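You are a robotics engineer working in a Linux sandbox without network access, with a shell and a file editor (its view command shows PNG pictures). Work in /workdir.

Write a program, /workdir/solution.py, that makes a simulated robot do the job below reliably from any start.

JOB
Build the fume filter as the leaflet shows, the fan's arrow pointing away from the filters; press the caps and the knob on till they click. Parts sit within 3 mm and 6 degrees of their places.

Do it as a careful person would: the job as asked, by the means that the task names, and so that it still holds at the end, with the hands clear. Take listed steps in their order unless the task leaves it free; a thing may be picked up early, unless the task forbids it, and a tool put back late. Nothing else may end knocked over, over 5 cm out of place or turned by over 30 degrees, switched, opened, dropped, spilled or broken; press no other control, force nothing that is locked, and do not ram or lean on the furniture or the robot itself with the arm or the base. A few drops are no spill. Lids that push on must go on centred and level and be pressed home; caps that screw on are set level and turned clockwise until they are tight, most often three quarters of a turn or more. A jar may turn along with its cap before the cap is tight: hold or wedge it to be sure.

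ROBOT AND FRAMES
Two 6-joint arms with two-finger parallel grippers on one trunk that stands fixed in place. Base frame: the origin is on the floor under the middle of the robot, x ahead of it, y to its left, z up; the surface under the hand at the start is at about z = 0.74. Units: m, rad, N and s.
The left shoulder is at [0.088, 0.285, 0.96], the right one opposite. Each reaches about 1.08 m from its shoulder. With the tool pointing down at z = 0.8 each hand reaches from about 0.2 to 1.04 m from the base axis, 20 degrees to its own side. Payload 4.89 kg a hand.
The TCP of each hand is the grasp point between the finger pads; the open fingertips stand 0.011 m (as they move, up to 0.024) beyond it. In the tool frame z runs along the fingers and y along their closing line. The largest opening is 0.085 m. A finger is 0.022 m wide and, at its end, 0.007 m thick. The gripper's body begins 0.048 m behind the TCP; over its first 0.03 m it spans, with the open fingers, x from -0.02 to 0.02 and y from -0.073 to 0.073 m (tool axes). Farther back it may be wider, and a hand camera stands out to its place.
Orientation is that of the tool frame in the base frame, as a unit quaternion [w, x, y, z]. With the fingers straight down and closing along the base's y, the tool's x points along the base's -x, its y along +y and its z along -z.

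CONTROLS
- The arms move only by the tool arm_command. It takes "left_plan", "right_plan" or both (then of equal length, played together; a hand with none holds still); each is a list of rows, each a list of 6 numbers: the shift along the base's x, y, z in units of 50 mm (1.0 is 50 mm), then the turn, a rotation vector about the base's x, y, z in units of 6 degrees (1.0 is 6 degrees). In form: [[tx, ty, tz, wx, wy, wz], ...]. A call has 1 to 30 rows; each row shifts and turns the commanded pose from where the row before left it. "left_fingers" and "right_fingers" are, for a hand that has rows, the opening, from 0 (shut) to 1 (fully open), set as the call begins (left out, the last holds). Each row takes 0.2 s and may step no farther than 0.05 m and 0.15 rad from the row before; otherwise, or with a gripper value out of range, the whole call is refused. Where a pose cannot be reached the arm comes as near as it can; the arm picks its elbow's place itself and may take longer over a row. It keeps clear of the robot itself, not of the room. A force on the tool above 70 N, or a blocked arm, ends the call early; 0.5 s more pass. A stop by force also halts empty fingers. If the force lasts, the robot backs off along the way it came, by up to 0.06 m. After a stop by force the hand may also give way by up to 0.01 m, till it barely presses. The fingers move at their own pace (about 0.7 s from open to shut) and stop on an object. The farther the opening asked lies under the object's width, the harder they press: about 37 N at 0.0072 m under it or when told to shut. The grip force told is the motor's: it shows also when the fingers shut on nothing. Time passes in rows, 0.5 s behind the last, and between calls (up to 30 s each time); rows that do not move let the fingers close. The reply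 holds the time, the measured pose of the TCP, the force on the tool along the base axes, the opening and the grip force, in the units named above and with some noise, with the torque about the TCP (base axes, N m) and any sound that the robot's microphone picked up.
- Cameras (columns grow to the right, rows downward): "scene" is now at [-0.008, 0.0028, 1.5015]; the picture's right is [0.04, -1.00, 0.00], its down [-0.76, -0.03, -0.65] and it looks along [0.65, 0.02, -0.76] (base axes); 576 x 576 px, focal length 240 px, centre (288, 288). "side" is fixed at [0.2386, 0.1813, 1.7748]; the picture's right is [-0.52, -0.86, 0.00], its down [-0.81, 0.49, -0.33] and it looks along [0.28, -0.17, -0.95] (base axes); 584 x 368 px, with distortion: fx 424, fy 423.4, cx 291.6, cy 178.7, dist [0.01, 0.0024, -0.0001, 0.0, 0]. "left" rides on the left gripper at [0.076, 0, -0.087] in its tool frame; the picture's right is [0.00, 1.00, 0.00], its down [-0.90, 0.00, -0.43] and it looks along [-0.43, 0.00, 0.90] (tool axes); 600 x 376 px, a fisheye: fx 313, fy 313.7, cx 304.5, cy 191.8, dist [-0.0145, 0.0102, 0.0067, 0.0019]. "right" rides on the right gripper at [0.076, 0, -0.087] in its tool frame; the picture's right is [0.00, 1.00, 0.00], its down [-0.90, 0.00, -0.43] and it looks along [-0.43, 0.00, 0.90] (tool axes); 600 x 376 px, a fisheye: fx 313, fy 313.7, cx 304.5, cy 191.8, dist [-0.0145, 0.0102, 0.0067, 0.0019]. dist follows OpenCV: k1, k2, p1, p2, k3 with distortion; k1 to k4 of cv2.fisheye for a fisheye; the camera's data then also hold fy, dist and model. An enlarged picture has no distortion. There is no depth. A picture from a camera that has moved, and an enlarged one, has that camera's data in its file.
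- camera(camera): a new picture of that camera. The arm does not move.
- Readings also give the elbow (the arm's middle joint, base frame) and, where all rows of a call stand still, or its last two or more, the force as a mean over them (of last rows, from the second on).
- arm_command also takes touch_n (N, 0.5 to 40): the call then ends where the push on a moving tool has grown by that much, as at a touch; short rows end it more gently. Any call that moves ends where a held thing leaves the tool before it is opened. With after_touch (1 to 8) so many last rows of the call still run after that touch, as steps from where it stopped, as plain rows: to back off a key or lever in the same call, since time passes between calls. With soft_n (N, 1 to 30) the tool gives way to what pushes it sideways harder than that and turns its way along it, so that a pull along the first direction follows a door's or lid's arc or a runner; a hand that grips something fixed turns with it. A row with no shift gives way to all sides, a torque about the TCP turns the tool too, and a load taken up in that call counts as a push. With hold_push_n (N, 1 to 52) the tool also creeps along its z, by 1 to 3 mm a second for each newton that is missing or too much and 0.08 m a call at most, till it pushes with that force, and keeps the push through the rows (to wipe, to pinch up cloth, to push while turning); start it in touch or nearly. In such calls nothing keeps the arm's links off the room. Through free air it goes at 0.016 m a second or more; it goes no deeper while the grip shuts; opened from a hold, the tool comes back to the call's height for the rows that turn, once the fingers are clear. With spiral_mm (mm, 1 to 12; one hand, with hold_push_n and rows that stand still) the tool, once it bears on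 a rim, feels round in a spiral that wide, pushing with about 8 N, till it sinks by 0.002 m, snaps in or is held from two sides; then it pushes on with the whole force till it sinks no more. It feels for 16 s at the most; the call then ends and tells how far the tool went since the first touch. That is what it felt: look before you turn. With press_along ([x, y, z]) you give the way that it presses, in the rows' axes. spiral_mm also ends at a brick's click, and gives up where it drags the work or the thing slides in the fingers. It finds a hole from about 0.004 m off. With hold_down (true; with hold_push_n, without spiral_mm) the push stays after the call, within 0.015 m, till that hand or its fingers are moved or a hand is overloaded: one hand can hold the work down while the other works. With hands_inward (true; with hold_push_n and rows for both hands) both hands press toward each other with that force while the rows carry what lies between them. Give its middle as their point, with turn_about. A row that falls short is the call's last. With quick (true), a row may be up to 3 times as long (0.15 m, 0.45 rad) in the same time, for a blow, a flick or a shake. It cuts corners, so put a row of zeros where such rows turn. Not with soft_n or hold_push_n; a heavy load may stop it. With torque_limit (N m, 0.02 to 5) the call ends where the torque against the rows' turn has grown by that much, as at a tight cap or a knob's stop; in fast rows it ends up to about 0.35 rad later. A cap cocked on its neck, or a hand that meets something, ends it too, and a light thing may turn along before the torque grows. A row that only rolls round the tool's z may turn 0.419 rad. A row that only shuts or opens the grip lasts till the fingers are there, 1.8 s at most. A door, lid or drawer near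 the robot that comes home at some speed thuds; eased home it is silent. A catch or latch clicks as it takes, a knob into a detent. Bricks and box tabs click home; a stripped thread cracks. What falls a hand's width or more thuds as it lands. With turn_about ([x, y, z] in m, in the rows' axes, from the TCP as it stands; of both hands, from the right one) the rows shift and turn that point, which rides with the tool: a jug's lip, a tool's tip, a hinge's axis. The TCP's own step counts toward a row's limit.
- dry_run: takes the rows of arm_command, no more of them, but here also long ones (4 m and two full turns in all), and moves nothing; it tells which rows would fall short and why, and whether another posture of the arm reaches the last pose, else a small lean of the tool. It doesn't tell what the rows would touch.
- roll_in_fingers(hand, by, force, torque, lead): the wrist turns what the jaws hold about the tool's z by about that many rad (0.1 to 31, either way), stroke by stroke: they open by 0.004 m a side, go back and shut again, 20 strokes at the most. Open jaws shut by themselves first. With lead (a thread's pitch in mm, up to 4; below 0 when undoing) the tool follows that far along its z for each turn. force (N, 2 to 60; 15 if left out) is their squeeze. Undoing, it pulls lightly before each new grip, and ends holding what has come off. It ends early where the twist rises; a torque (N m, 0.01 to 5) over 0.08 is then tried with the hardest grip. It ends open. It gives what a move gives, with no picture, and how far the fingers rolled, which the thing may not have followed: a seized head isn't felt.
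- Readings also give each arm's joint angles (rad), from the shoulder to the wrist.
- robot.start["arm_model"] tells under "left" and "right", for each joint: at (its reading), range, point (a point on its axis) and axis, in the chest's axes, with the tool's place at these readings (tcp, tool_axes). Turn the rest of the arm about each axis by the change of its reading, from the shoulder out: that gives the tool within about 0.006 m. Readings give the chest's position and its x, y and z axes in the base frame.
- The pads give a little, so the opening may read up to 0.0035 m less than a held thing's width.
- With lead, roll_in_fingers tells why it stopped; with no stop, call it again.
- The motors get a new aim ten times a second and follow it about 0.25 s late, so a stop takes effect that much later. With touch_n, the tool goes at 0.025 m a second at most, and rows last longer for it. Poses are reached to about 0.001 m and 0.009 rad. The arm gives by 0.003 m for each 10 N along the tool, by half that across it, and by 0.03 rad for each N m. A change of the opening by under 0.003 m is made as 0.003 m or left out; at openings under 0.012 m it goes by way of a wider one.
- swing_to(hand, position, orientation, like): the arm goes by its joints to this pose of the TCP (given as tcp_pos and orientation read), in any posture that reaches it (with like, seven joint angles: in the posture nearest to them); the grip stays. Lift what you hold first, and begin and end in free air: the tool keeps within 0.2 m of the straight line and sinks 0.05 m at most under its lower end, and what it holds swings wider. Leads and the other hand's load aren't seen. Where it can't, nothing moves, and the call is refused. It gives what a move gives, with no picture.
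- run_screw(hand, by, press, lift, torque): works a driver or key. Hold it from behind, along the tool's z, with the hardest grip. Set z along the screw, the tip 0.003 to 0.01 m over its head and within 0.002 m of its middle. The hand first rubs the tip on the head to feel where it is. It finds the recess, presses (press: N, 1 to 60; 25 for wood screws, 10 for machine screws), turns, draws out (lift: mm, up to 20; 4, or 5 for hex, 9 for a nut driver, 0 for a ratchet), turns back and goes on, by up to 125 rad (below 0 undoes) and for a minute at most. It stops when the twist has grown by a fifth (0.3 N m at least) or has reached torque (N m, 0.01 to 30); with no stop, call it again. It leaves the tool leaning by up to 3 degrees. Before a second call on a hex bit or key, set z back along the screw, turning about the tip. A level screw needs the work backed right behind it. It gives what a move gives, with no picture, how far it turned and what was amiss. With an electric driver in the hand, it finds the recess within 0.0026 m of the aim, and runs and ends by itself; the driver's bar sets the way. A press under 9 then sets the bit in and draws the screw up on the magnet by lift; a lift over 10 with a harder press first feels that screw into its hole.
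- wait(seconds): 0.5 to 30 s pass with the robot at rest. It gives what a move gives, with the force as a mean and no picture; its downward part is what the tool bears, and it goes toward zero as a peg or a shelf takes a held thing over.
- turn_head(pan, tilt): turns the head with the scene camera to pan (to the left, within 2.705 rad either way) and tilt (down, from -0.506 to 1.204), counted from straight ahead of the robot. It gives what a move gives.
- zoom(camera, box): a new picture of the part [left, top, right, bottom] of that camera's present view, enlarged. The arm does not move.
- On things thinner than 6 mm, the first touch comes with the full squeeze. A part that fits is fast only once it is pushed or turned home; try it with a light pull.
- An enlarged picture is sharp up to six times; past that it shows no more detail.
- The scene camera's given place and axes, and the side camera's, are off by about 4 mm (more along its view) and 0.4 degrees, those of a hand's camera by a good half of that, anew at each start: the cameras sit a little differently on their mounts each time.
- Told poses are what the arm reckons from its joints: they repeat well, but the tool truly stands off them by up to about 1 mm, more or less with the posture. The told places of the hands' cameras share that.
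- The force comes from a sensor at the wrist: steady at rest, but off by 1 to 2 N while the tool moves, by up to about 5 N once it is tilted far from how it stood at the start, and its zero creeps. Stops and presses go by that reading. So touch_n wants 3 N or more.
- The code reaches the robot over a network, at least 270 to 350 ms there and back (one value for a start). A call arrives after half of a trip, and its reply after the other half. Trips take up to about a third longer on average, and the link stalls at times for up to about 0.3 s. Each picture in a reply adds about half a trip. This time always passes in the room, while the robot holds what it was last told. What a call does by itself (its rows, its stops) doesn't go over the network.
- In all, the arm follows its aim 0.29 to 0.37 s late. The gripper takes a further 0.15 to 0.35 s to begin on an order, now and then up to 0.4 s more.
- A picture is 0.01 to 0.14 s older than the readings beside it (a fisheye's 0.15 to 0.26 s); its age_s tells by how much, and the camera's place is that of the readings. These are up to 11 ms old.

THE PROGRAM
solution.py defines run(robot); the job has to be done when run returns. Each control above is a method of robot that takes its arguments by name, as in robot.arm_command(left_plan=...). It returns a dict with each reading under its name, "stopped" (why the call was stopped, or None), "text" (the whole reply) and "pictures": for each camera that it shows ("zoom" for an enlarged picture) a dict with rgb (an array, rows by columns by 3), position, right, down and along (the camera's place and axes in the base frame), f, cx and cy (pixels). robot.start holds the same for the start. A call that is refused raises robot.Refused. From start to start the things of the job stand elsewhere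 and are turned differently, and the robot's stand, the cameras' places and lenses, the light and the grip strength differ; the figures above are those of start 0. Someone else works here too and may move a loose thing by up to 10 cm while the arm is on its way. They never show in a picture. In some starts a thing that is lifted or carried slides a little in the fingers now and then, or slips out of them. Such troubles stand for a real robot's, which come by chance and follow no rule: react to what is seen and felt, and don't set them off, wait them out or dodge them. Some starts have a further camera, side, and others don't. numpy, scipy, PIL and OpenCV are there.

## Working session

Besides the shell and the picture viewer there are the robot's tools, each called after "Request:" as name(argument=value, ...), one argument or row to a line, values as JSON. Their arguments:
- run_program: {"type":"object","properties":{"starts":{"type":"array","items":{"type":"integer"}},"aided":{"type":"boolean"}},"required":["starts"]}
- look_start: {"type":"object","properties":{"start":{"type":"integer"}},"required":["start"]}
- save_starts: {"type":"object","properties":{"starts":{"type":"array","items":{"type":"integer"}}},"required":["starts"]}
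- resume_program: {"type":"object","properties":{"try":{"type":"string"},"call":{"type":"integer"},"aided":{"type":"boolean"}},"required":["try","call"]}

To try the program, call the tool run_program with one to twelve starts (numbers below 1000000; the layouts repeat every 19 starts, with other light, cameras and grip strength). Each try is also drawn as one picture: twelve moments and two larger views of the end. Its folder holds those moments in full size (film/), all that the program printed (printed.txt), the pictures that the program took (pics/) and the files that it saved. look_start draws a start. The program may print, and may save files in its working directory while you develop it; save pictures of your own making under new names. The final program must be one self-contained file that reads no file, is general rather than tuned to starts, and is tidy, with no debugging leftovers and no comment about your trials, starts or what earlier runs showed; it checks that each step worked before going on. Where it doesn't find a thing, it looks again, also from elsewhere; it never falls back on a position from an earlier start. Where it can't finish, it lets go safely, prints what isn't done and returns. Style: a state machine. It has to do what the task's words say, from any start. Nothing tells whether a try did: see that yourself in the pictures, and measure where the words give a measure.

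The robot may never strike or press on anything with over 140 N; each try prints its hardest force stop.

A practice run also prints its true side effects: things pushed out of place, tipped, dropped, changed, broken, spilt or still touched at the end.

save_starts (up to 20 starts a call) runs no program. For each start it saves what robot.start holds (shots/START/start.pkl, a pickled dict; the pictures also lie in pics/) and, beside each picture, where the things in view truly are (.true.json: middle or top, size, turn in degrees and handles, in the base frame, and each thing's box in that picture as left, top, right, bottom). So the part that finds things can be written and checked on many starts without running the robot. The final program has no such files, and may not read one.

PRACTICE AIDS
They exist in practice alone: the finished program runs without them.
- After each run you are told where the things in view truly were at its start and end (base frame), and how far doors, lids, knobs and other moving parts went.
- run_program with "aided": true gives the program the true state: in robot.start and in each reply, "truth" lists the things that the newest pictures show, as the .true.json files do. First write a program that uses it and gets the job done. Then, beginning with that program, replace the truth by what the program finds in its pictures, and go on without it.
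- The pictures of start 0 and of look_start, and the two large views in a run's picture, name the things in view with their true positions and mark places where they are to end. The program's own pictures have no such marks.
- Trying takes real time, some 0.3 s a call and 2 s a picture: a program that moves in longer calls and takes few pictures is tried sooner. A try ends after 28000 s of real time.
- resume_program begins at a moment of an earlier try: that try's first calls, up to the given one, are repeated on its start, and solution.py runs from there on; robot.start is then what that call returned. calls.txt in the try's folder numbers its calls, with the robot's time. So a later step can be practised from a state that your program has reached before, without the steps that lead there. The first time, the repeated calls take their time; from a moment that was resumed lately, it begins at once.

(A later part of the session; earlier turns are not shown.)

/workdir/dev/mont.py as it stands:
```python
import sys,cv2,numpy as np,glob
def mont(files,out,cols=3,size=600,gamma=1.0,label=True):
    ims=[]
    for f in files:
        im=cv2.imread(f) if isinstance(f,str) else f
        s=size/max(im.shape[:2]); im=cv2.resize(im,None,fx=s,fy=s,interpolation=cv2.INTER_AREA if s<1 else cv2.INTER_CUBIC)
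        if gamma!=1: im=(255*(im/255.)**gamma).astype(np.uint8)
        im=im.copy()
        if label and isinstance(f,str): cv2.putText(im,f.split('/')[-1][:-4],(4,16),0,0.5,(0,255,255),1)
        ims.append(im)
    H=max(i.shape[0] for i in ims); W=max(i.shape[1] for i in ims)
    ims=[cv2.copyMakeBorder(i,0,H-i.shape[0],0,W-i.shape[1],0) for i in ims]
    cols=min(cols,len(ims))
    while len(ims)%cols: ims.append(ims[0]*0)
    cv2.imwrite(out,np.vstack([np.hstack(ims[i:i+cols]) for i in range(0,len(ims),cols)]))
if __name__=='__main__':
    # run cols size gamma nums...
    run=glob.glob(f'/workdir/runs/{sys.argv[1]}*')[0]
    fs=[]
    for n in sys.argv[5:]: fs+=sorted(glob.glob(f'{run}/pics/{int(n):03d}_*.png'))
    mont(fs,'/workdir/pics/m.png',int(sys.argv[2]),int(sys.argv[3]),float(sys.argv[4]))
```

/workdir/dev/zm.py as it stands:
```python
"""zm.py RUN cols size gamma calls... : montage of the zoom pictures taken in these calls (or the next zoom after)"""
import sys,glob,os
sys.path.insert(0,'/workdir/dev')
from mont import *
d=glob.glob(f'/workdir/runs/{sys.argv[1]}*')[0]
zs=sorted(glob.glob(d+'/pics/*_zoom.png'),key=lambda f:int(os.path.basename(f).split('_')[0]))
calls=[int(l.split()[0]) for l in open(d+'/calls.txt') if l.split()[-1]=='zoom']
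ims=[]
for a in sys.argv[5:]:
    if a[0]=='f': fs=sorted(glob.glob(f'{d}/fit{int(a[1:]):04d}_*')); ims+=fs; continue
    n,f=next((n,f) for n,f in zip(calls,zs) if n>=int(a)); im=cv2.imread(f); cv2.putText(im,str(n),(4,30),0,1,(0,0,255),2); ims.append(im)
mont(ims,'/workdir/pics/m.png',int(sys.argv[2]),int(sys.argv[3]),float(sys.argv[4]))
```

```bash
cd /workdir && for d in runs/022_start19[1-8]; do echo $d; awk '/insert \[18 knob\] /{f=1} f' $d/log.txt | cut -c1-230 | head -4; done; echo; grep -h "heard" runs/02*/log.txt | sed 's/.*heard/heard/' | cut -c1-100 | sort | uniq -c | sort -rn | head -20
```

```text
runs/022_start191
insert [18 knob] #512 1289s cpu 138 height 21.4
    #513 1294s l 17r touch_n=6 [804.2  -0.9 790.7] F [ 0.3  0.1  2.3] o 22.0 stopped in row 17 (left hand): TOUCH;  the row's line, as far along as the tool got 
    #514 1297s l 10r _push_n=35 s_along=[ 0  0 -1] [804.2  -1.6 785.5] F [-8.3  2.7 36.1] o 22.0  heard: snap
release [18 knob] #514 1297s cpu 138 height -4.2
runs/022_start192
insert [18 knob] #537 1267s cpu 120 height 21.2
    #538 1270s l 17r touch_n=6 [682.  -89.1 796.1] F [ 0.6 -0.4  0.6] o 22.1 stopped in row 13 (left hand): TOUCH;  the row's line, as far along as the tool got 
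    #539 1273s l 10r _push_n=35 s_along=[ 0  0 -1] [682.3 -89.  784.6] F [-7.1  6.7 35.4] o 22.1  heard: snap
release [18 knob] #539 1273s cpu 120 height -3.6
runs/022_start193
insert [18 knob] #764 2040s cpu 260 height 21.4
    #765 2044s l 17r touch_n=6 [743.1 -43.3 790.2] F [-0.8  0.5  5.7] o 22.0  
    #766 2047s l 10r _push_n=35 s_along=[ 0  0 -1] [743.2 -43.3 785.1] F [-5.2  4.3 34.8] o 22.0  heard: snap
release [18 knob] #766 2047s cpu 260 height -3.9
runs/022_start194
insert [18 knob] #610 1538s cpu 166 height 21.2
    #611 1543s r 17r touch_n=6 [630.4 -52.1 791.2] F [ 1.2  0.9  1.4] o 21.6 stopped in row 17 (right hand): TOUCH;  the row's line, as far along as the tool got 
    #612 1546s r 10r _push_n=35 s_along=[ 0  0 -1] [630.9 -52.1 785.1] F [-5.2 -5.1 36.5] o 21.6  heard: snap
release [18 knob] #612 1546s cpu 166 height -4.4
runs/022_start195
insert [18 knob] #594 1429s cpu 148 height 21.7
    #595 1434s l 18r touch_n=6 [ 669.2   55.7  790.7] F [-0.1  0.2  2. ] o 22.0 stopped in row 18 (left hand): TOUCH;  the row's line, as far along as the tool got 
    #596 1436s l 10r _push_n=35 s_along=[ 0  0 -1] [ 669.    55.3  785.7] F [-9.7  3.8 35.7] o 22.0  heard: snap
release [18 knob] #596 1436s cpu 148 height -3.5
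runs/022_start196
insert [18 knob] #601 1530s cpu 138 height 21.5
    #602 1534s r 18r touch_n=6 [ 746.  -199.9  790.3] F [ 0.1  0.9  2.3] o 22.0 stopped in row 18 (right hand): TOUCH;  the row's line, as far along as the tool got 
    #603 1537s r 10r _push_n=35 s_along=[ 0  0 -1] [ 746.6 -200.   785.3] F [-8.6 -1.3 35.1] o 22.0  heard: snap
release [18 knob] #603 1537s cpu 138 height -3.2
runs/022_start197
insert [18 knob] #570 1377s cpu 163 height 21.4
    #571 1381s l 17r touch_n=6 [740.7 -99.6 790.6] F [ 1.  -0.5  1.1] o 22.1 stopped in row 17 (left hand): TOUCH;  the row's line, as far along as the tool got 
    #572 1384s l 10r _push_n=35 s_along=[ 0  0 -1] [741.3 -99.4 786.1] F [-5.5  5.  34.7] o 22.1  heard: snap
release [18 knob] #572 1384s cpu 163 height -3.0
runs/022_start198
insert [18 knob] #525 1219s cpu 120 height 21.5
    #526 1224s l 17r touch_n=6 [606.7 -54.6 791. ] F [-0.3  0.2  1.4] o 22.0 stopped in row 16 (left hand): TOUCH;  the row's line, as far along as the tool got 
    #527 1226s l 10r _push_n=35 s_along=[ 0  0 -1] [607.3 -54.9 784.9] F [-3.9  6.2 33.5] o 22.0  heard: snap
release [18 knob] #527 1226s cpu 120 height -4.5

    161 heard: snap
     12 heard: thud
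```

```bash
cd /workdir && sed -n 620,630p runs/020_start188/calls.txt; head -3 runs/020_start188/calls.txt;  cat runs/020_start188/printed.txt; for d in runs/01[89]* runs/02[023]*; do n=$(grep -c "heard.*snap" $d/log.txt); echo -n "$(basename $d | sed 's/start//'):$n "; done
```

```text
620 1552.8 s arm_command
621 1555.1 s arm_command
622 1557.4 s arm_command
623 1559.8 s arm_command
624 1563.2 s arm_command
625 1566.1 s arm_command
626 1569.1 s arm_command
627 1570.2 s arm_command
628 1572.1 s arm_command
629 1574.8 s arm_command
630 1577.7 s arm_command
1 3.2 s arm_command
2 7.1 s arm_command
3 8.5 s turn_head
The fume filter is built.
end t=1602 calls=641 pics=155 cpu=186
018_133:0 018_136:5 018_137:5 018_138:5 018_139:5 018_140:5 018_142:5 018_143:5 018_147:5 018_149:5 018_150:3 018_151:5 019_152:5 019_153:5 019_154:5 019_156:5 019_157:5 019_160:5 019_161:5 019_163:0 019_164:5 019_165:5 019_167:5 019_169:5 020_171:5 020_174:0 020_176:5 020_177:5 020_178:5 020_181:0 020_182:5 020_185:5 020_187:5 020_188:4 020_189:5 020_190:5 022_191:5 022_192:5 022_193:5 022_194:5 022_195:5 022_196:5 022_197:5 022_198:5 022_199:5 022_200:5 022_201:5 022_202:5 023_203:5 023_204:3 023_205:5 023_206:4 023_207:5 023_208:5 023_209:0 023_210:5 023_211:5 023_213:5 023_214:5 023_216:5 
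```

```bash
cd /workdir && tail -3 runs/023_start206/calls.txt; cat > solution.py <<'EOF'
import numpy as np
def run(robot):
    s = robot.start
    print(s['text'][-300:])
    h = 'right' if s['right_tcp_pos'][2] < s['left_tcp_pos'][2] else 'left'
    def go(rows, **kw):
        r = robot.arm_command(**{h + '_plan': rows}, **kw)
        print(np.round(np.array(r[h + '_tcp_pos']) * 1000, 1), r[h + '_ft_force'], r[h + '_opening'], r['stopped'], [l for l in r['text'].split('\n') if 'heard' in l])
        return r
    Z0 = [0] * 6
    p = np.array(s[h + '_tcp_pos'])
    if p[2] > .85:
        d = (np.array([.7843, -.0479, .7903]) - p) / .05
        go([[d[0], d[1], 0, 0, 0, 0], Z0, Z0], **{h + '_fingers': .39})
        go([[0, 0, d[2] / 20, 0, 0, 0]] * 20 + [Z0], touch_n=5)
        go([Z0] * 6, **{h + '_fingers': 0})
    r = go([Z0] * 3)
    for i in range(12):
        r = go([[0, 0, .04, 0, 0, 0], Z0, Z0, Z0])
        if r[h + '_ft_force'][2] < -5 or r[h + '_tcp_pos'][2] > .803: break
    if r[h + '_ft_force'][2] > -3:
        print('again')
        go([[0, 0, -.03, 0, 0, 0]] * 12 + [Z0], touch_n=6)
        go([Z0] * 10, hold_push_n=35, press_along=[0, 0, -1])
EOF
```

```text
660 1615.0 s arm_command
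661 1615.3 s zoom
662 1620.9 s arm_command
```

Request:
resume_program(
  try="020_start188",
  call=625,
)

```text
start 188: the program ran to its end; ended at 1594 s after 15 calls; force stops 0; side effects: ff base is still touched; ff knob is still touched; picture: runs/024_start188/film.png
truly, at the start (base frame, m): filter base middle [0.729, 0.047, 0.794], turned -21.0 degrees; slotted post middle [0.745, -0.161, 0.79], turned -100.0 degrees; slotted post middle [0.744, -0.221, 0.79], turned -93.0 degrees; slotted post middle [0.742, -0.281, 0.79], turned -86.0 degrees; slotted post middle [0.741, -0.341, 0.79], turned -79.0 degrees; side window middle [0.801, -0.252, 0.789], turned -1.0 degrees; end grille middle [0.66, 0.225, 0.789], turned -90.0 degrees; side window middle [0.851, -0.254, 0.789], turned -1.0 degrees; end grille middle [0.795, 0.42, 0.789], turned -90.0 degrees; dust screen middle [0.66, 0.285, 0.789], turned -90.0 degrees; pleated filter middle [0.922, 0.447, 0.751], turned -54.0 degrees; carbon cassette middle [0.66, 0.425, 0.789], turned -90.0 degrees; carbon cassette middle [0.795, 0.255, 0.789], turned -90.0 degrees; filter fan middle [0.66, 0.355, 0.789], turned 90.0 degrees; filter lid middle [0.619, -0.321, 0.763], turned -108.0 degrees; rod cap middle [0.57, 0.43, 0.756], turned -90.0 degrees
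truly, at the end (base frame, m): filter base middle [0.729, 0.046, 0.794], turned -21.0 degrees; slotted post middle [0.848, 0.077, 0.793], turned -113.0 degrees; slotted post middle [0.662, 0.15, 0.793], turned -22.0 degrees; slotted post middle [0.812, -0.016, 0.793], turned -113.0 degrees; slotted post middle [0.626, 0.056, 0.793], turned -22.0 degrees; side window middle [0.755, 0.114, 0.792], turned -111.0 degrees; end grille middle [0.83, 0.03, 0.792], turned -21.0 degrees; side window middle [0.719, 0.02, 0.792], turned -111.0 degrees; end grille middle [0.644, 0.102, 0.792], turned -21.0 degrees; dust screen middle [0.671, 0.093, 0.792], turned -22.0 degrees; pleated filter middle [0.7, 0.081, 0.792], turned -21.0 degrees; carbon cassette middle [0.762, 0.056, 0.792], turned -21.0 degrees; carbon cassette middle [0.733, 0.068, 0.792], turned -22.0 degrees; filter fan middle [0.797, 0.044, 0.792], turned -21.0 degrees; filter lid middle [0.738, 0.066, 0.848], turned 159.0 degrees; rod cap middle [0.848, 0.077, 0.847], turned -128.0 degrees
nt angles: [0.283, 0.908, 0.0, 1.216, 2.211, 1.461, -0.913]
right_elbow: [0.3799, -0.3201, 1.2211]
right joints allow a turn about the tool's z of: [3.84, -2.094]
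chest position: [-0.0008, -0.0, 0.96]
chest axes: [[1.0, 0.0, 0.001], [0.0, 1.0, 0.0], [-0.001, 0.0, 1.0]]
head pan, tilt: [0.002, 0.799]
[772.3 -46.2 785. ] [-9.2, -1.2, 34.1] 0.022 None []
[772.3 -46.2 785. ] [-8.1, -0.7, 30.3] 0.022 None []
[772.3 -46.2 785.1] [-7.4, -0.5, 28.5] 0.022 None []
[772.4 -46.2 785.1] [-6.3, -0.3, 24.8] 0.022 None []
[772.4 -46.2 785.1] [-5.5, 0.1, 20.7] 0.022 None []
[772.4 -46.2 785.1] [-4.7, 0.7, 16.9] 0.022 None []
[772.3 -46.2 785.2] [-3.5, 1.1, 13.1] 0.022 None []
[772.4 -46.2 785.2] [-2.6, 1.2, 9.3] 0.022 None []
[772.4 -46.2 785.5] [-1.2, 1.8, 5.5] 0.022 None []
[772.2 -46.  785.8] [0.1, 2.4, 1.8] 0.022 None []
[772.3 -46.2 787.1] [-0.2, 2.5, -1.2] 0.022 None []
[772.  -46.6 788.5] [0.2, 3.0, -1.3] 0.022 None []
[772.  -46.7 791.2] [-0.7, 2.9, -0.7] 0.022 None []
again
[772.1 -46.6 785.9] [-0.7, 0.6, 1.7] 0.022 stopped in row 8 (right hand): the force on the tool changed by as much as was asked; the commanded pose now lies on the row's line, as far along as the tool got []
[771.9 -46.6 785. ] [-10.2, -3.2, 35.2] 0.022 None []
```

```bash
cd /workdir; python3 dev/zm.py 020_start188 3 500 0.8 608 615 618 619 632 640
```

```text
(no output)
```

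View /workdir/pics/m.png

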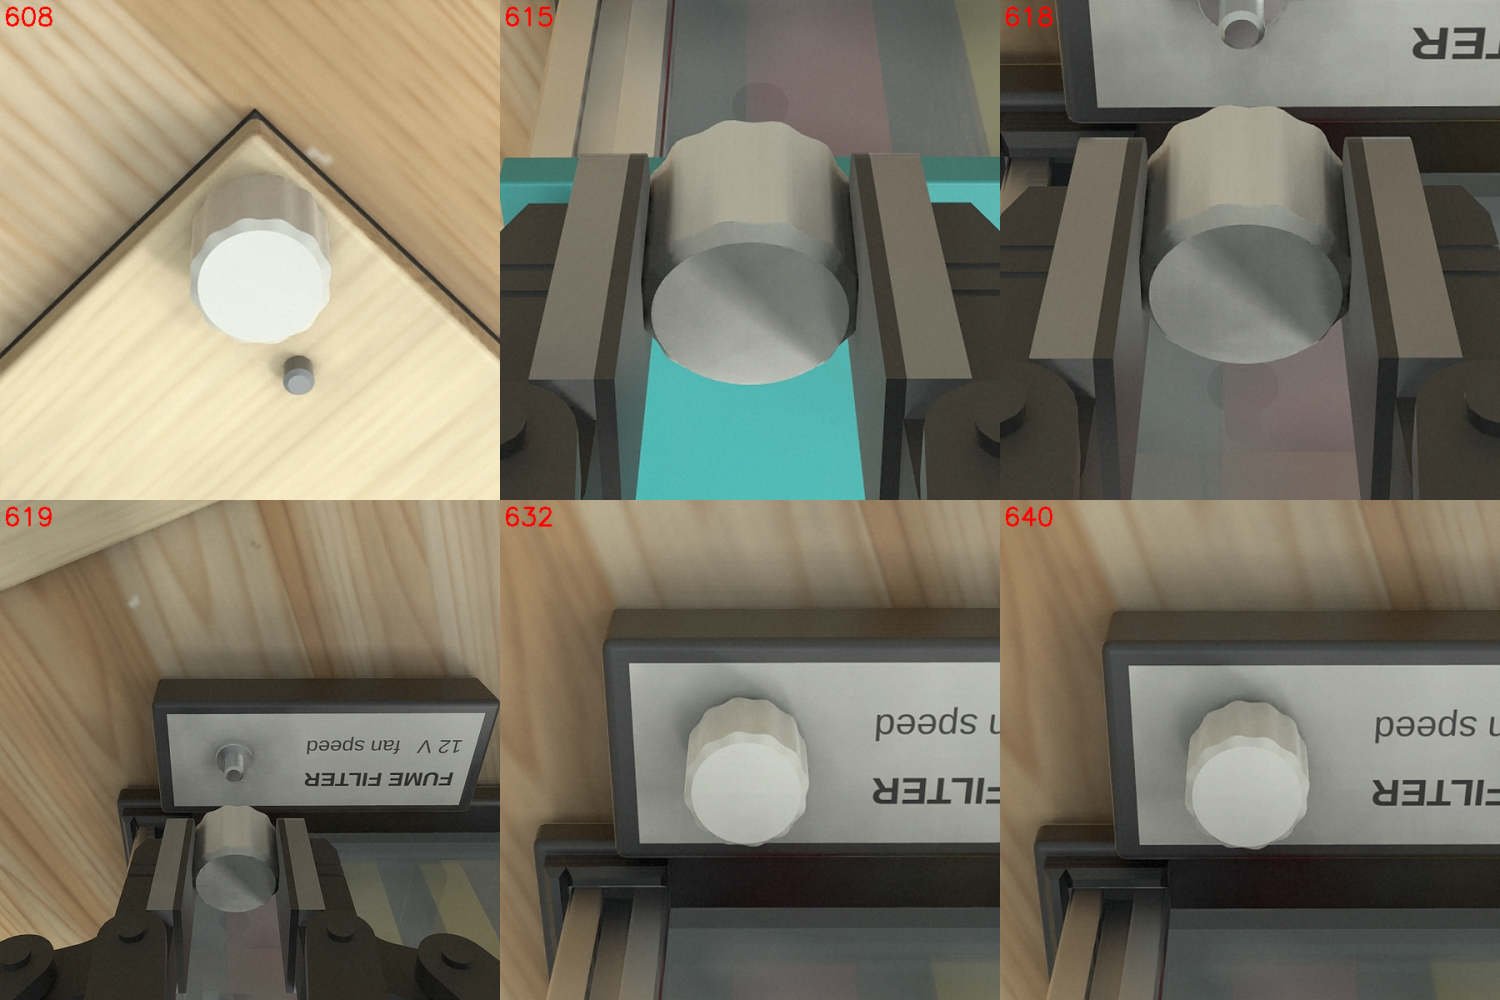

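```bash
cd /workdir && cat > solution.py <<'EOF'
import numpy as np
def run(robot):
    h = 'right'
    def go(rows, tag='', **kw):
        r = robot.arm_command(**{h + '_plan': rows}, **kw)
        r['heard'] = [l for l in r['text'].split('\n') if 'heard' in l]
        if tag: print(tag, np.round(np.array(r[h + '_tcp_pos']) * 1000, 1), r[h + '_ft_force'], r[h + '_opening'], 'STOP' if r['stopped'] else '', r['heard'])
        return r
    Z0 = [0] * 6
    r = go([[0, 0, .1, 0, 0, 0]] * 4 + [Z0] * 2)
    r = go([[0, 0, .1, 0, 0, 0]] * 4 + [Z0] * 2, 'up')
    for tx, ty in [(772.2, -46.3), (771.6, -46.3), (772.2, -45.7), (772.2, -47), (772.8, -46.3)]:
        for k in range(3):
            p = np.array(r[h + '_tcp_pos']) * 1000
            d = np.array([tx, ty, 810]) - p
            if np.abs(d[:2]).max() < .25 and k: break
            r = go([[-.2, -.2, .1, 0, 0, 0], Z0, list((d + [10, 10, -5]) / 50) + [0, 0, 0], Z0, Z0])
        r = go([Z0], 'at')
        r = go([[0, 0, -.03, 0, 0, 0]] * 19 + [Z0], 'down', touch_n=6)
        r = go([Z0] * 10, 'push', hold_push_n=35, press_along=[0, 0, -1])
        if r['heard']: break
        r = go([[0, 0, .1, 0, 0, 0]] * 8 + [Z0] * 2, 'up')
EOF
```

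```text
(no output)
```

Request:
resume_program(
  try="020_start188",
  call=625,
)

```text
start 188: the program ran to its end; ended at 1651 s after 35 calls; force stops 1, the hardest at 70 N; side effects: ff knob is still touched; picture: runs/025_start188/film.png
truly, at the start (base frame, m): filter base middle [0.729, 0.047, 0.794], turned -21.0 degrees; slotted post middle [0.745, -0.161, 0.79], turned -100.0 degrees; slotted post middle [0.744, -0.221, 0.79], turned -93.0 degrees; slotted post middle [0.742, -0.281, 0.79], turned -86.0 degrees; slotted post middle [0.741, -0.341, 0.79], turned -79.0 degrees; side window middle [0.801, -0.252, 0.789], turned -1.0 degrees; end grille middle [0.66, 0.225, 0.789], turned -90.0 degrees; side window middle [0.851, -0.254, 0.789], turned -1.0 degrees; end grille middle [0.795, 0.42, 0.789], turned -90.0 degrees; dust screen middle [0.66, 0.285, 0.789], turned -90.0 degrees; pleated filter middle [0.922, 0.447, 0.751], turned -54.0 degrees; carbon cassette middle [0.66, 0.425, 0.789], turned -90.0 degrees; carbon cassette middle [0.795, 0.255, 0.789], turned -90.0 degrees; filter fan middle [0.66, 0.355, 0.789], turned 90.0 degrees; filter lid middle [0.619, -0.321, 0.763], turned -108.0 degrees; rod cap middle [0.57, 0.43, 0.756], turned -90.0 degrees
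truly, at the end (base frame, m): filter base middle [0.729, 0.046, 0.794], turned -21.0 degrees; slotted post middle [0.848, 0.076, 0.793], turned -113.0 degrees; slotted post middle [0.662, 0.15, 0.793], turned -22.0 degrees; slotted post middle [0.812, -0.017, 0.793], turned -113.0 degrees; slotted post middle [0.626, 0.056, 0.793], turned -22.0 degrees; side window middle [0.755, 0.113, 0.792], turned -111.0 degrees; end grille middle [0.83, 0.029, 0.792], turned -21.0 degrees; side window middle [0.719, 0.02, 0.792], turned -111.0 degrees; end grille middle [0.644, 0.102, 0.792], turned -21.0 degrees; dust screen middle [0.671, 0.093, 0.792], turned -22.0 degrees; pleated filter middle [0.7, 0.081, 0.792], turned -21.0 degrees; carbon cassette middle [0.762, 0.056, 0.792], turned -21.0 degrees; carbon cassette middle [0.733, 0.068, 0.792], turned -22.0 degrees; filter fan middle [0.797, 0.043, 0.792], turned -21.0 degrees; filter lid middle [0.738, 0.066, 0.848], turned 159.0 degrees; rod cap middle [0.848, 0.076, 0.847], turned -128.0 degrees
up [772.3 -47.1 807.3] [0.5, -0.4, -0.6] 0.022  []
at [772.4 -46.2 809.8] [-0.4, -0.4, 0.3] 0.022  []
down [771.9 -46.  790.9] [-0.4, -0.2, 0.5] 0.022 STOP []
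push [772.  -46.1 785.2] [-0.6, 0.1, 1.7] 0.0215 STOP []
up [772.6 -46.  824.5] [-0.9, -0.4, -0.1] 0.0215  []
at [771.8 -46.5 810. ] [-0.1, -0.2, 0.3] 0.0215  []
down [772.  -46.2 785.1] [-0.2, -0.3, 1.6] 0.0215 STOP []
push [772.  -46.1 784.9] [-9.1, -3.4, 35.1] 0.0215  []
up [771.8 -46.  807.1] [-0.8, -0.1, -0.3] 0.0215  []
at [772.3 -46.  810.7] [-0.4, 0.2, 0.2] 0.0215  []
down [772.1 -45.7 788.5] [-0.2, 0.0, 0.3] 0.0215 STOP []
push [772.2 -45.9 785. ] [-10.4, -3.3, 35.0] 0.0215  []
up [772.  -46.  806.7] [-0.4, -0.5, -0.5] 0.0215  []
at [772.9 -47.8 810.4] [-0.1, -0.3, 0.5] 0.0215  []
down [772.7 -48.  791.4] [0.2, -0.9, 0.9] 0.0215 STOP []
push [773.  -47.8 784.9] [-9.0, -3.3, 34.9] 0.0215  []
up [772.8 -47.6 806.9] [-0.7, -0.1, -0.2] 0.0215  []
at [773.1 -46.9 809.6] [-0.9, 0.1, -0.2] 0.0215  []
down [772.8 -46.8 785.1] [0.1, 0.0, 1.2] 0.0215 STOP []
push [772.9 -46.7 784.8] [-9.1, -3.3, 34.9] 0.0215  []
up [772.9 -46.6 807. ] [0.0, -0.5, -0.3] 0.0215  []
```

```bash
cd /workdir && cat > solution.py <<'EOF'
import numpy as np
def run(robot):
    s = robot.start
    h = 'right' if s['right_tcp_pos'][2] < s['left_tcp_pos'][2] else 'left'
    def go(rows, tag='', **kw):
        r = robot.arm_command(**{h + '_plan': rows}, **kw)
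        r['heard'] = [l for l in r['text'].split('\n') if 'heard' in l]
        if tag: print(*np.round(np.array(r[h + '_tcp_pos']) * 1000, 1), *r[h + '_ft_force'], 'STOP' if r['stopped'] else '', *r['heard'])
        return r
    Z0 = [0] * 6
    r = go([[0, 0, -.04, 0, 0, 0]] * 5 + [Z0] * 2, 'x')
    for k in range(26):
        r = go([[0, 0, -.024, 0, 0, 0]] + [Z0] * 3, 'x')
        if r[h + '_ft_force'][2] > 36 or r['heard']: break
    robot.zoom(camera=h, box=[200, 80, 410, 290])
EOF
```

```text
(no output)
```

Request:
resume_program(
  try="020_start188",
  call=623,
)

```text
start 188: the program ran to its end; ended at 1594 s after 20 calls; force stops 0; side effects: ff base is still touched; ff knob is still touched; picture: runs/026_start188/film.png
truly, at the start (base frame, m): filter base middle [0.729, 0.047, 0.794], turned -21.0 degrees; slotted post middle [0.745, -0.161, 0.79], turned -100.0 degrees; slotted post middle [0.744, -0.221, 0.79], turned -93.0 degrees; slotted post middle [0.742, -0.281, 0.79], turned -86.0 degrees; slotted post middle [0.741, -0.341, 0.79], turned -79.0 degrees; side window middle [0.801, -0.252, 0.789], turned -1.0 degrees; end grille middle [0.66, 0.225, 0.789], turned -90.0 degrees; side window middle [0.851, -0.254, 0.789], turned -1.0 degrees; end grille middle [0.795, 0.42, 0.789], turned -90.0 degrees; dust screen middle [0.66, 0.285, 0.789], turned -90.0 degrees; pleated filter middle [0.922, 0.447, 0.751], turned -54.0 degrees; carbon cassette middle [0.66, 0.425, 0.789], turned -90.0 degrees; carbon cassette middle [0.795, 0.255, 0.789], turned -90.0 degrees; filter fan middle [0.66, 0.355, 0.789], turned 90.0 degrees; filter lid middle [0.619, -0.321, 0.763], turned -108.0 degrees; rod cap middle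 [0.57, 0.43, 0.756], turned -90.0 degrees
truly, at the end (base frame, m): filter base middle [0.729, 0.046, 0.794], turned -21.0 degrees; slotted post middle [0.848, 0.077, 0.793], turned -113.0 degrees; slotted post middle [0.662, 0.15, 0.793], turned -22.0 degrees; slotted post middle [0.813, -0.016, 0.793], turned -112.0 degrees; slotted post middle [0.626, 0.056, 0.793], turned -22.0 degrees; side window middle [0.755, 0.114, 0.792], turned -111.0 degrees; end grille middle [0.831, 0.03, 0.792], turned -21.0 degrees; side window middle [0.719, 0.02, 0.792], turned -111.0 degrees; end grille middle [0.644, 0.102, 0.792], turned -21.0 degrees; dust screen middle [0.671, 0.093, 0.792], turned -21.0 degrees; pleated filter middle [0.7, 0.081, 0.792], turned -21.0 degrees; carbon cassette middle [0.763, 0.056, 0.792], turned -21.0 degrees; carbon cassette middle [0.733, 0.068, 0.792], turned -21.0 degrees; filter fan middle [0.797, 0.044, 0.792], turned -21.0 degrees; filter lid middle [0.738, 0.067, 0.848], turned 159.0 degrees; rod cap middle [0.848, 0.077, 0.847], turned -127.0 degrees
772.4 -46.8 799.1 -0.4 0.2 0.4 
772.4 -46.9 798.4 -0.1 -0.4 0.0 
772.4 -46.9 797.3 -0.4 -0.3 0.6 
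772.3 -46.9 796.0 -0.9 0.1 2.2 
772.1 -47.0 795.8 -1.3 0.0 3.2 
771.9 -47.1 795.6 -1.5 -0.3 4.9 
771.9 -47.1 795.6 -1.6 -0.3 7.0 
771.6 -47.2 790.2 -0.5 0.1 0.5 
771.8 -47.2 789.5 -0.4 0.1 1.1 
771.8 -47.2 789.5 -0.4 0.1 2.6 
771.8 -47.3 789.4 -0.8 -0.2 4.5 
771.9 -47.3 789.4 -1.6 -0.3 6.5 
771.9 -47.3 789.3 -2.3 -0.6 8.5 
771.9 -47.3 789.3 -3.5 -1.0 12.1 
771.9 -47.3 789.2 -3.9 -1.5 14.3 
772.0 -47.3 789.1 -4.5 -1.4 16.0 
772.1 -47.1 788.8 -5.2 -1.6 17.1 
772.2 -46.9 786.5 -4.7 -1.4 15.2 
772.0 -47.2 785.5 -6.4 -1.5 16.3  heard: snap
```

Request:
resume_program(
  try="022_start198",
  call=525,
)

```text
start 198: the program ran to its end; ended at 1248 s after 17 calls; force stops 0; side effects: ff knob is still touched; picture: runs/027_start198/film.png
truly, at the start (base frame, m): filter base middle [0.683, 0.015, 0.794], turned -94.0 degrees; slotted post middle [0.693, -0.187, 0.79], turned -102.0 degrees; slotted post middle [0.689, -0.246, 0.79], turned -95.0 degrees; slotted post middle [0.686, -0.306, 0.79], turned -88.0 degrees; slotted post middle [0.682, -0.366, 0.79], turned -81.0 degrees; side window middle [0.745, -0.28, 0.789], turned -3.0 degrees; end grille middle [0.618, 0.237, 0.789], turned -86.0 degrees; side window middle [0.795, -0.283, 0.789], turned -3.0 degrees; end grille middle [0.74, 0.44, 0.789], turned -86.0 degrees; dust screen middle [0.614, 0.296, 0.789], turned -86.0 degrees; pleated filter middle [0.807, 0.342, 0.789], turned -41.0 degrees; carbon cassette middle [0.605, 0.436, 0.789], turned -86.0 degrees; carbon cassette middle [0.75, 0.275, 0.789], turned -86.0 degrees; filter fan middle [0.521, 0.363, 0.789], turned -37.0 degrees; filter lid middle [0.556, -0.353, 0.763], turned 73.0 degrees; rod cap middle [0.697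, 0.398, 0.756], turned 147.0 degrees
truly, at the end (base frame, m): filter base middle [0.684, 0.015, 0.794], turned -94.0 degrees; slotted post middle [0.65, -0.083, 0.793], turned -94.0 degrees; slotted post middle [0.75, -0.089, 0.793], turned -94.0 degrees; slotted post middle [0.762, 0.11, 0.793], turned -93.0 degrees; slotted post middle [0.662, 0.116, 0.793], turned -94.0 degrees; side window middle [0.756, 0.01, 0.792], turned -4.0 degrees; end grille middle [0.713, 0.113, 0.792], turned -94.0 degrees; side window middle [0.655, 0.016, 0.792], turned -3.0 degrees; end grille middle [0.7, -0.086, 0.792], turned -93.0 degrees; dust screen middle [0.71, 0.085, 0.792], turned -94.0 degrees; pleated filter middle [0.708, 0.053, 0.792], turned -93.0 degrees; carbon cassette middle [0.704, -0.014, 0.792], turned -93.0 degrees; carbon cassette middle [0.706, 0.018, 0.792], turned -93.0 degrees; filter fan middle [0.702, -0.05, 0.792], turned -93.0 degrees; filter lid middle [0.706, 0.014, 0.848], turned 86.0 degrees; rod cap middle [0.762, 0.11, 0.847], turned 130.0 degrees
606.6 -54.6 800.7 0.1 0.2 0.2 
606.6 -54.5 798.8 0.1 0.2 0.1 
606.7 -54.6 797.8 -0.3 0.3 0.1 
606.5 -54.6 796.9 0.0 0.6 0.2 
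606.8 -54.8 795.8 0.1 0.5 0.2 
606.8 -54.4 794.8 0.1 0.7 0.0 
606.7 -54.4 793.1 0.0 0.5 0.1 
606.8 -54.5 791.9 -0.1 0.4 0.3 
606.8 -54.4 791.0 -0.2 0.5 0.0 
606.8 -54.5 790.9 0.1 0.4 2.6 
606.8 -54.6 790.9 -0.5 0.5 4.7 
606.9 -54.7 790.8 -1.4 1.3 8.7 
606.9 -54.7 790.7 -2.1 1.9 11.0 
606.8 -54.7 790.7 -2.5 2.5 12.9 
606.8 -54.8 790.7 -2.8 2.8 15.0 
606.5 -54.8 789.7 -3.4 2.9 15.6  heard: snap
```

```bash
cd /workdir && grep -h -B12 "push_n=45" runs/0[12]*/log.txt | grep -E "^press|push_n=45" | cut -c1-170 | tail -40; sed -i 's/r = go(\[\[0, 0, -.04, 0, 0, 0\]\] \* 5/r = go([[0, 0, -.036, 0, 0, 0]] * 5/; s/> 36/> 55/' solution.py
```

```text
press [17 cap] #617 1599s cpu 198 
    #620 1610s l 10r _push_n=45 s_along=[ 0  0 -1] [ 655.3  145.5  877.2] F [-10.3   4.7  45.1] o 0.0  heard: snap
press [14 cap] #514 1313s cpu 201 
    #517 1323s l 10r _push_n=45 s_along=[ 0  0 -1] [ 862.     3.2  877.8] F [-9.6  3.6 45.8] o 0.0  heard: snap
press [16 cap] #519 1308s cpu 145 
    #522 1318s l 10r _push_n=45 s_along=[ 0  0 -1] [798.2 -26.2 877.4] F [-20.6   9.2  44.1] o 0.0  heard: snap
press [15 cap] #481 1123s cpu 122 
    #484 1132s l 10r _push_n=45 s_along=[ 0  0 -1] [ 848.2   39.5  877.7] F [-9.2  2.2 44.5] o 0.0  heard: snap
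press [18 knob] #632 1579s cpu 186 
    #635 1589s r 10r _push_n=45 s_along=[ 0  0 -1] [771.2 -49.3 803.4] F [-12.7  -6.1  45.9] o 0.0  
press [14 cap] #526 1286s cpu 139 
    #529 1296s l 10r _push_n=45 s_along=[ 0  0 -1] [ 782.9  182.6  878.2] F [-10.2   1.2  46.6] o 0.0  heard: snap
press [16 cap] #553 1331s cpu 142 
    #556 1341s l 10r _push_n=45 s_along=[ 0  0 -1] [600.8 -25.1 877.7] F [-10.7   5.4  45.4] o 0.0  heard: snap
press [18 knob] #653 1596s cpu 159 
    #656 1606s l 10r _push_n=45 s_along=[ 0  0 -1] [783.1 -51.1 803.4] F [-10.4   5.1  44.6] o 0.0  
press [14 cap] #464 1109s cpu 121 
    #467 1118s r 10r _push_n=45 s_along=[ 0  0 -1] [ 889.5 -119.3  877.7] F [-8.7 -1.7 44.8] o 0.0  heard: snap
```

Request:
resume_program(
  try="020_start188",
  call=633,
)

```text
start 188: the program ran to its end; ended at 1603 s after 12 calls; force stops 0; side effects: ff knob is still touched; picture: runs/028_start188/film.png
truly, at the start (base frame, m): filter base middle [0.729, 0.047, 0.794], turned -21.0 degrees; slotted post middle [0.745, -0.161, 0.79], turned -100.0 degrees; slotted post middle [0.744, -0.221, 0.79], turned -93.0 degrees; slotted post middle [0.742, -0.281, 0.79], turned -86.0 degrees; slotted post middle [0.741, -0.341, 0.79], turned -79.0 degrees; side window middle [0.801, -0.252, 0.789], turned -1.0 degrees; end grille middle [0.66, 0.225, 0.789], turned -90.0 degrees; side window middle [0.851, -0.254, 0.789], turned -1.0 degrees; end grille middle [0.795, 0.42, 0.789], turned -90.0 degrees; dust screen middle [0.66, 0.285, 0.789], turned -90.0 degrees; pleated filter middle [0.922, 0.447, 0.751], turned -54.0 degrees; carbon cassette middle [0.66, 0.425, 0.789], turned -90.0 degrees; carbon cassette middle [0.795, 0.255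, 0.789], turned -90.0 degrees; filter fan middle [0.66, 0.355, 0.789], turned 90.0 degrees; filter lid middle [0.619, -0.321, 0.763], turned -108.0 degrees; rod cap middle [0.57, 0.43, 0.756], turned -90.0 degrees
truly, at the end (base frame, m): filter base middle [0.729, 0.046, 0.794], turned -21.0 degrees; slotted post middle [0.662, 0.15, 0.793], turned -22.0 degrees; slotted post middle [0.813, -0.016, 0.793], turned -112.0 degrees; slotted post middle [0.626, 0.056, 0.793], turned -22.0 degrees; side window middle [0.755, 0.114, 0.792], turned -111.0 degrees; side window middle [0.719, 0.02, 0.792], turned -111.0 degrees; end grille middle [0.644, 0.102, 0.792], turned -21.0 degrees; dust screen middle [0.671, 0.093, 0.792], turned -21.0 degrees; pleated filter middle [0.7, 0.081, 0.792], turned -21.0 degrees; carbon cassette middle [0.763, 0.057, 0.792], turned -21.0 degrees; carbon cassette middle [0.733, 0.068, 0.792], turned -21.0 degrees; filter fan middle [0.797, 0.044, 0.792], turned -21.0 degrees; filter lid middle [0.738, 0.067, 0.848], turned 159.0 degrees; rod cap middle [0.848, 0.077, 0.847], turned -127.0 degrees; rod cap middle [0.626, 0.056, 0.847], turned -110.0 degrees; rod cap middle [0.812, -0.016, 0.847], turned -177.0 degrees
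770.9 -48.3 807.3 -0.6 -0.3 0.3 
771.1 -48.3 806.5 -0.1 -0.1 0.4 
771.0 -48.5 805.5 0.2 0.3 2.0 
770.9 -48.6 805.4 0.1 0.1 3.0 
770.9 -48.8 805.3 0.0 -0.2 4.7 
771.1 -49.0 804.6 -0.2 -0.8 6.4 
771.2 -49.3 804.3 -1.3 -1.2 8.1 
771.2 -49.2 804.2 -1.9 -3.0 10.7 
771.2 -49.2 804.1 -2.8 -3.5 12.8 
771.3 -49.3 804.0 -3.9 -3.8 16.4 
771.2 -49.0 803.6 -4.2 -3.3 17.1  heard: snap
```

```bash
cd /workdir && cat > solution.py <<'EOF'
import numpy as np
def run(robot):
    s = robot.start
    print(s['text'])
    h = 'right' if s['right_tcp_pos'][2] < s['left_tcp_pos'][2] else 'left'
    def go(rows, tag='x', **kw):
        r = robot.arm_command(**{h + '_plan': rows}, **kw)
        r['heard'] = [l for l in r['text'].split('\n') if 'heard' in l]
        if tag: print(*np.round(np.array(r[h + '_tcp_pos']) * 1000, 1), *r[h + '_ft_force'], r[h + '_opening'], 'STOP' if r['stopped'] else '', *r['heard'])
        return r
    Z0 = [0] * 6
    r = go([[0, 0, .2, 0, 0, 0]] * 4 + [Z0] * 2)
    r = go([Z0] * 6, right_fingers=.39)
    d = (np.array([.7722, -.0468, .7905]) - r[h + '_tcp_pos']) / .05
    go([[d[0], d[1], 0, 0, 0, 0], Z0, Z0])
    go([[0, 0, d[2] / 20, 0, 0, 0]] * 20 + [Z0], touch_n=5)
    go([Z0] * 7, right_fingers=0)
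    for i in range(6):
        r = go([[0, 0, .03, 0, 0, 0], Z0, Z0, Z0])
        if r[h + '_ft_force'][2] < -6: break
EOF
```

```text
(no output)
```

Request:
resume_program(
  try="020_start188",
  call=635,
)

```text
start 188: the program ran to its end; ended at 1613 s after 11 calls; force stops 0; side effects: ff knob is still touched; picture: runs/029_start188/film.png
truly, at the start (base frame, m): filter base middle [0.729, 0.047, 0.794], turned -21.0 degrees; slotted post middle [0.745, -0.161, 0.79], turned -100.0 degrees; slotted post middle [0.744, -0.221, 0.79], turned -93.0 degrees; slotted post middle [0.742, -0.281, 0.79], turned -86.0 degrees; slotted post middle [0.741, -0.341, 0.79], turned -79.0 degrees; side window middle [0.801, -0.252, 0.789], turned -1.0 degrees; end grille middle [0.66, 0.225, 0.789], turned -90.0 degrees; side window middle [0.851, -0.254, 0.789], turned -1.0 degrees; end grille middle [0.795, 0.42, 0.789], turned -90.0 degrees; dust screen middle [0.66, 0.285, 0.789], turned -90.0 degrees; pleated filter middle [0.922, 0.447, 0.751], turned -54.0 degrees; carbon cassette middle [0.66, 0.425, 0.789], turned -90.0 degrees; carbon cassette middle [0.795, 0.255, 0.789], turned -90.0 degrees; filter fan middle [0.66, 0.355, 0.789], turned 90.0 degrees; filter lid middle [0.619, -0.321, 0.763], turned -108.0 degrees; rod cap middle [0.57, 0.43, 0.756], turned -90.0 degrees
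truly, at the end (base frame, m): filter base middle [0.729, 0.046, 0.794], turned -21.0 degrees; slotted post middle [0.848, 0.077, 0.793], turned -113.0 degrees; slotted post middle [0.662, 0.15, 0.793], turned -22.0 degrees; slotted post middle [0.813, -0.016, 0.793], turned -112.0 degrees; slotted post middle [0.626, 0.056, 0.793], turned -22.0 degrees; side window middle [0.755, 0.114, 0.792], turned -111.0 degrees; end grille middle [0.831, 0.03, 0.792], turned -21.0 degrees; side window middle [0.719, 0.02, 0.792], turned -111.0 degrees; end grille middle [0.644, 0.102, 0.792], turned -21.0 degrees; dust screen middle [0.671, 0.093, 0.792], turned -21.0 degrees; pleated filter middle [0.7, 0.081, 0.792], turned -21.0 degrees; carbon cassette middle [0.763, 0.057, 0.792], turned -21.0 degrees; carbon cassette middle [0.733, 0.068, 0.792], turned -21.0 degrees; filter fan middle [0.797, 0.044, 0.792], turned -21.0 degrees; filter lid middle [0.738, 0.067, 0.848], turned 159.0 degrees; rod cap middle [0.848, 0.077, 0.847], turned -127.0 degrees
t: 1588.8
left_tcp_pos: [0.3483, 0.487, 1.1707]
left_orientation: [0.001, 0.001, 1.0, -0.001]
left_ft_force: [-0.6, -1.7, 0.0]
left_mean force: [-0.59, -1.49, -0.06]
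left_ft_torque: [0.22, -0.06, 0.0]
left_opening: 0.0191
left_grasp_force: 0.0
left_joint angles: [-0.695, -0.534, 0.0, 1.881, 1.347, 1.571, -0.698]
left_elbow: [-0.102, 0.2758, 1.326]
right_tcp_pos: [0.7713, -0.0493, 0.8034]
right_orientation: [0.071, -0.566, 0.82, 0.045]
right_ft_force: [-12.7, -6.1, 45.9]
right_mean force: [-10.72, -5.43, 37.51]
right_ft_torque: [-0.42, 0.38, 0.05]
right_opening: 0.0
right_grasp_force: 15.0
right_joint angles: [0.272, 0.873, 0.0, 1.241, 2.218, 1.438, -0.93]
right_elbow: [0.3719, -0.3261, 1.2331]
right joints allow a turn about the tool's z of: [3.84, -2.094]
chest position: [-0.0012, -0.0, 0.96]
chest axes: [[1.0, 0.0, 0.0015], [0.0, 1.0, 0.0001], [-0.0015, -0.0001, 1.0]]
head pan, tilt: [0.002, 0.799]
771.1 -48.8 820.1 -1.3 -0.3 -0.5 0.0 
771.1 -48.8 820.1 -1.3 -0.4 -0.7 0.0328 
772.0 -46.7 820.0 -0.7 -0.4 0.7 0.0328 
772.1 -46.9 789.8 -0.5 0.5 1.2 0.0328 
772.2 -46.9 789.8 -0.8 0.1 1.0 0.022 
772.2 -47.0 790.8 -0.6 -0.2 0.6 0.022 
772.1 -47.0 793.0 -0.5 -0.1 0.3 0.022 
772.0 -47.1 794.0 -0.7 -0.2 0.0 0.022 
772.1 -47.0 796.1 -1.0 -0.4 0.5 0.022 
772.1 -47.3 796.8 -0.7 -0.7 -0.4 0.022 
772.1 -46.1 799.1 -0.8 -0.6 -0.1 0.022
```

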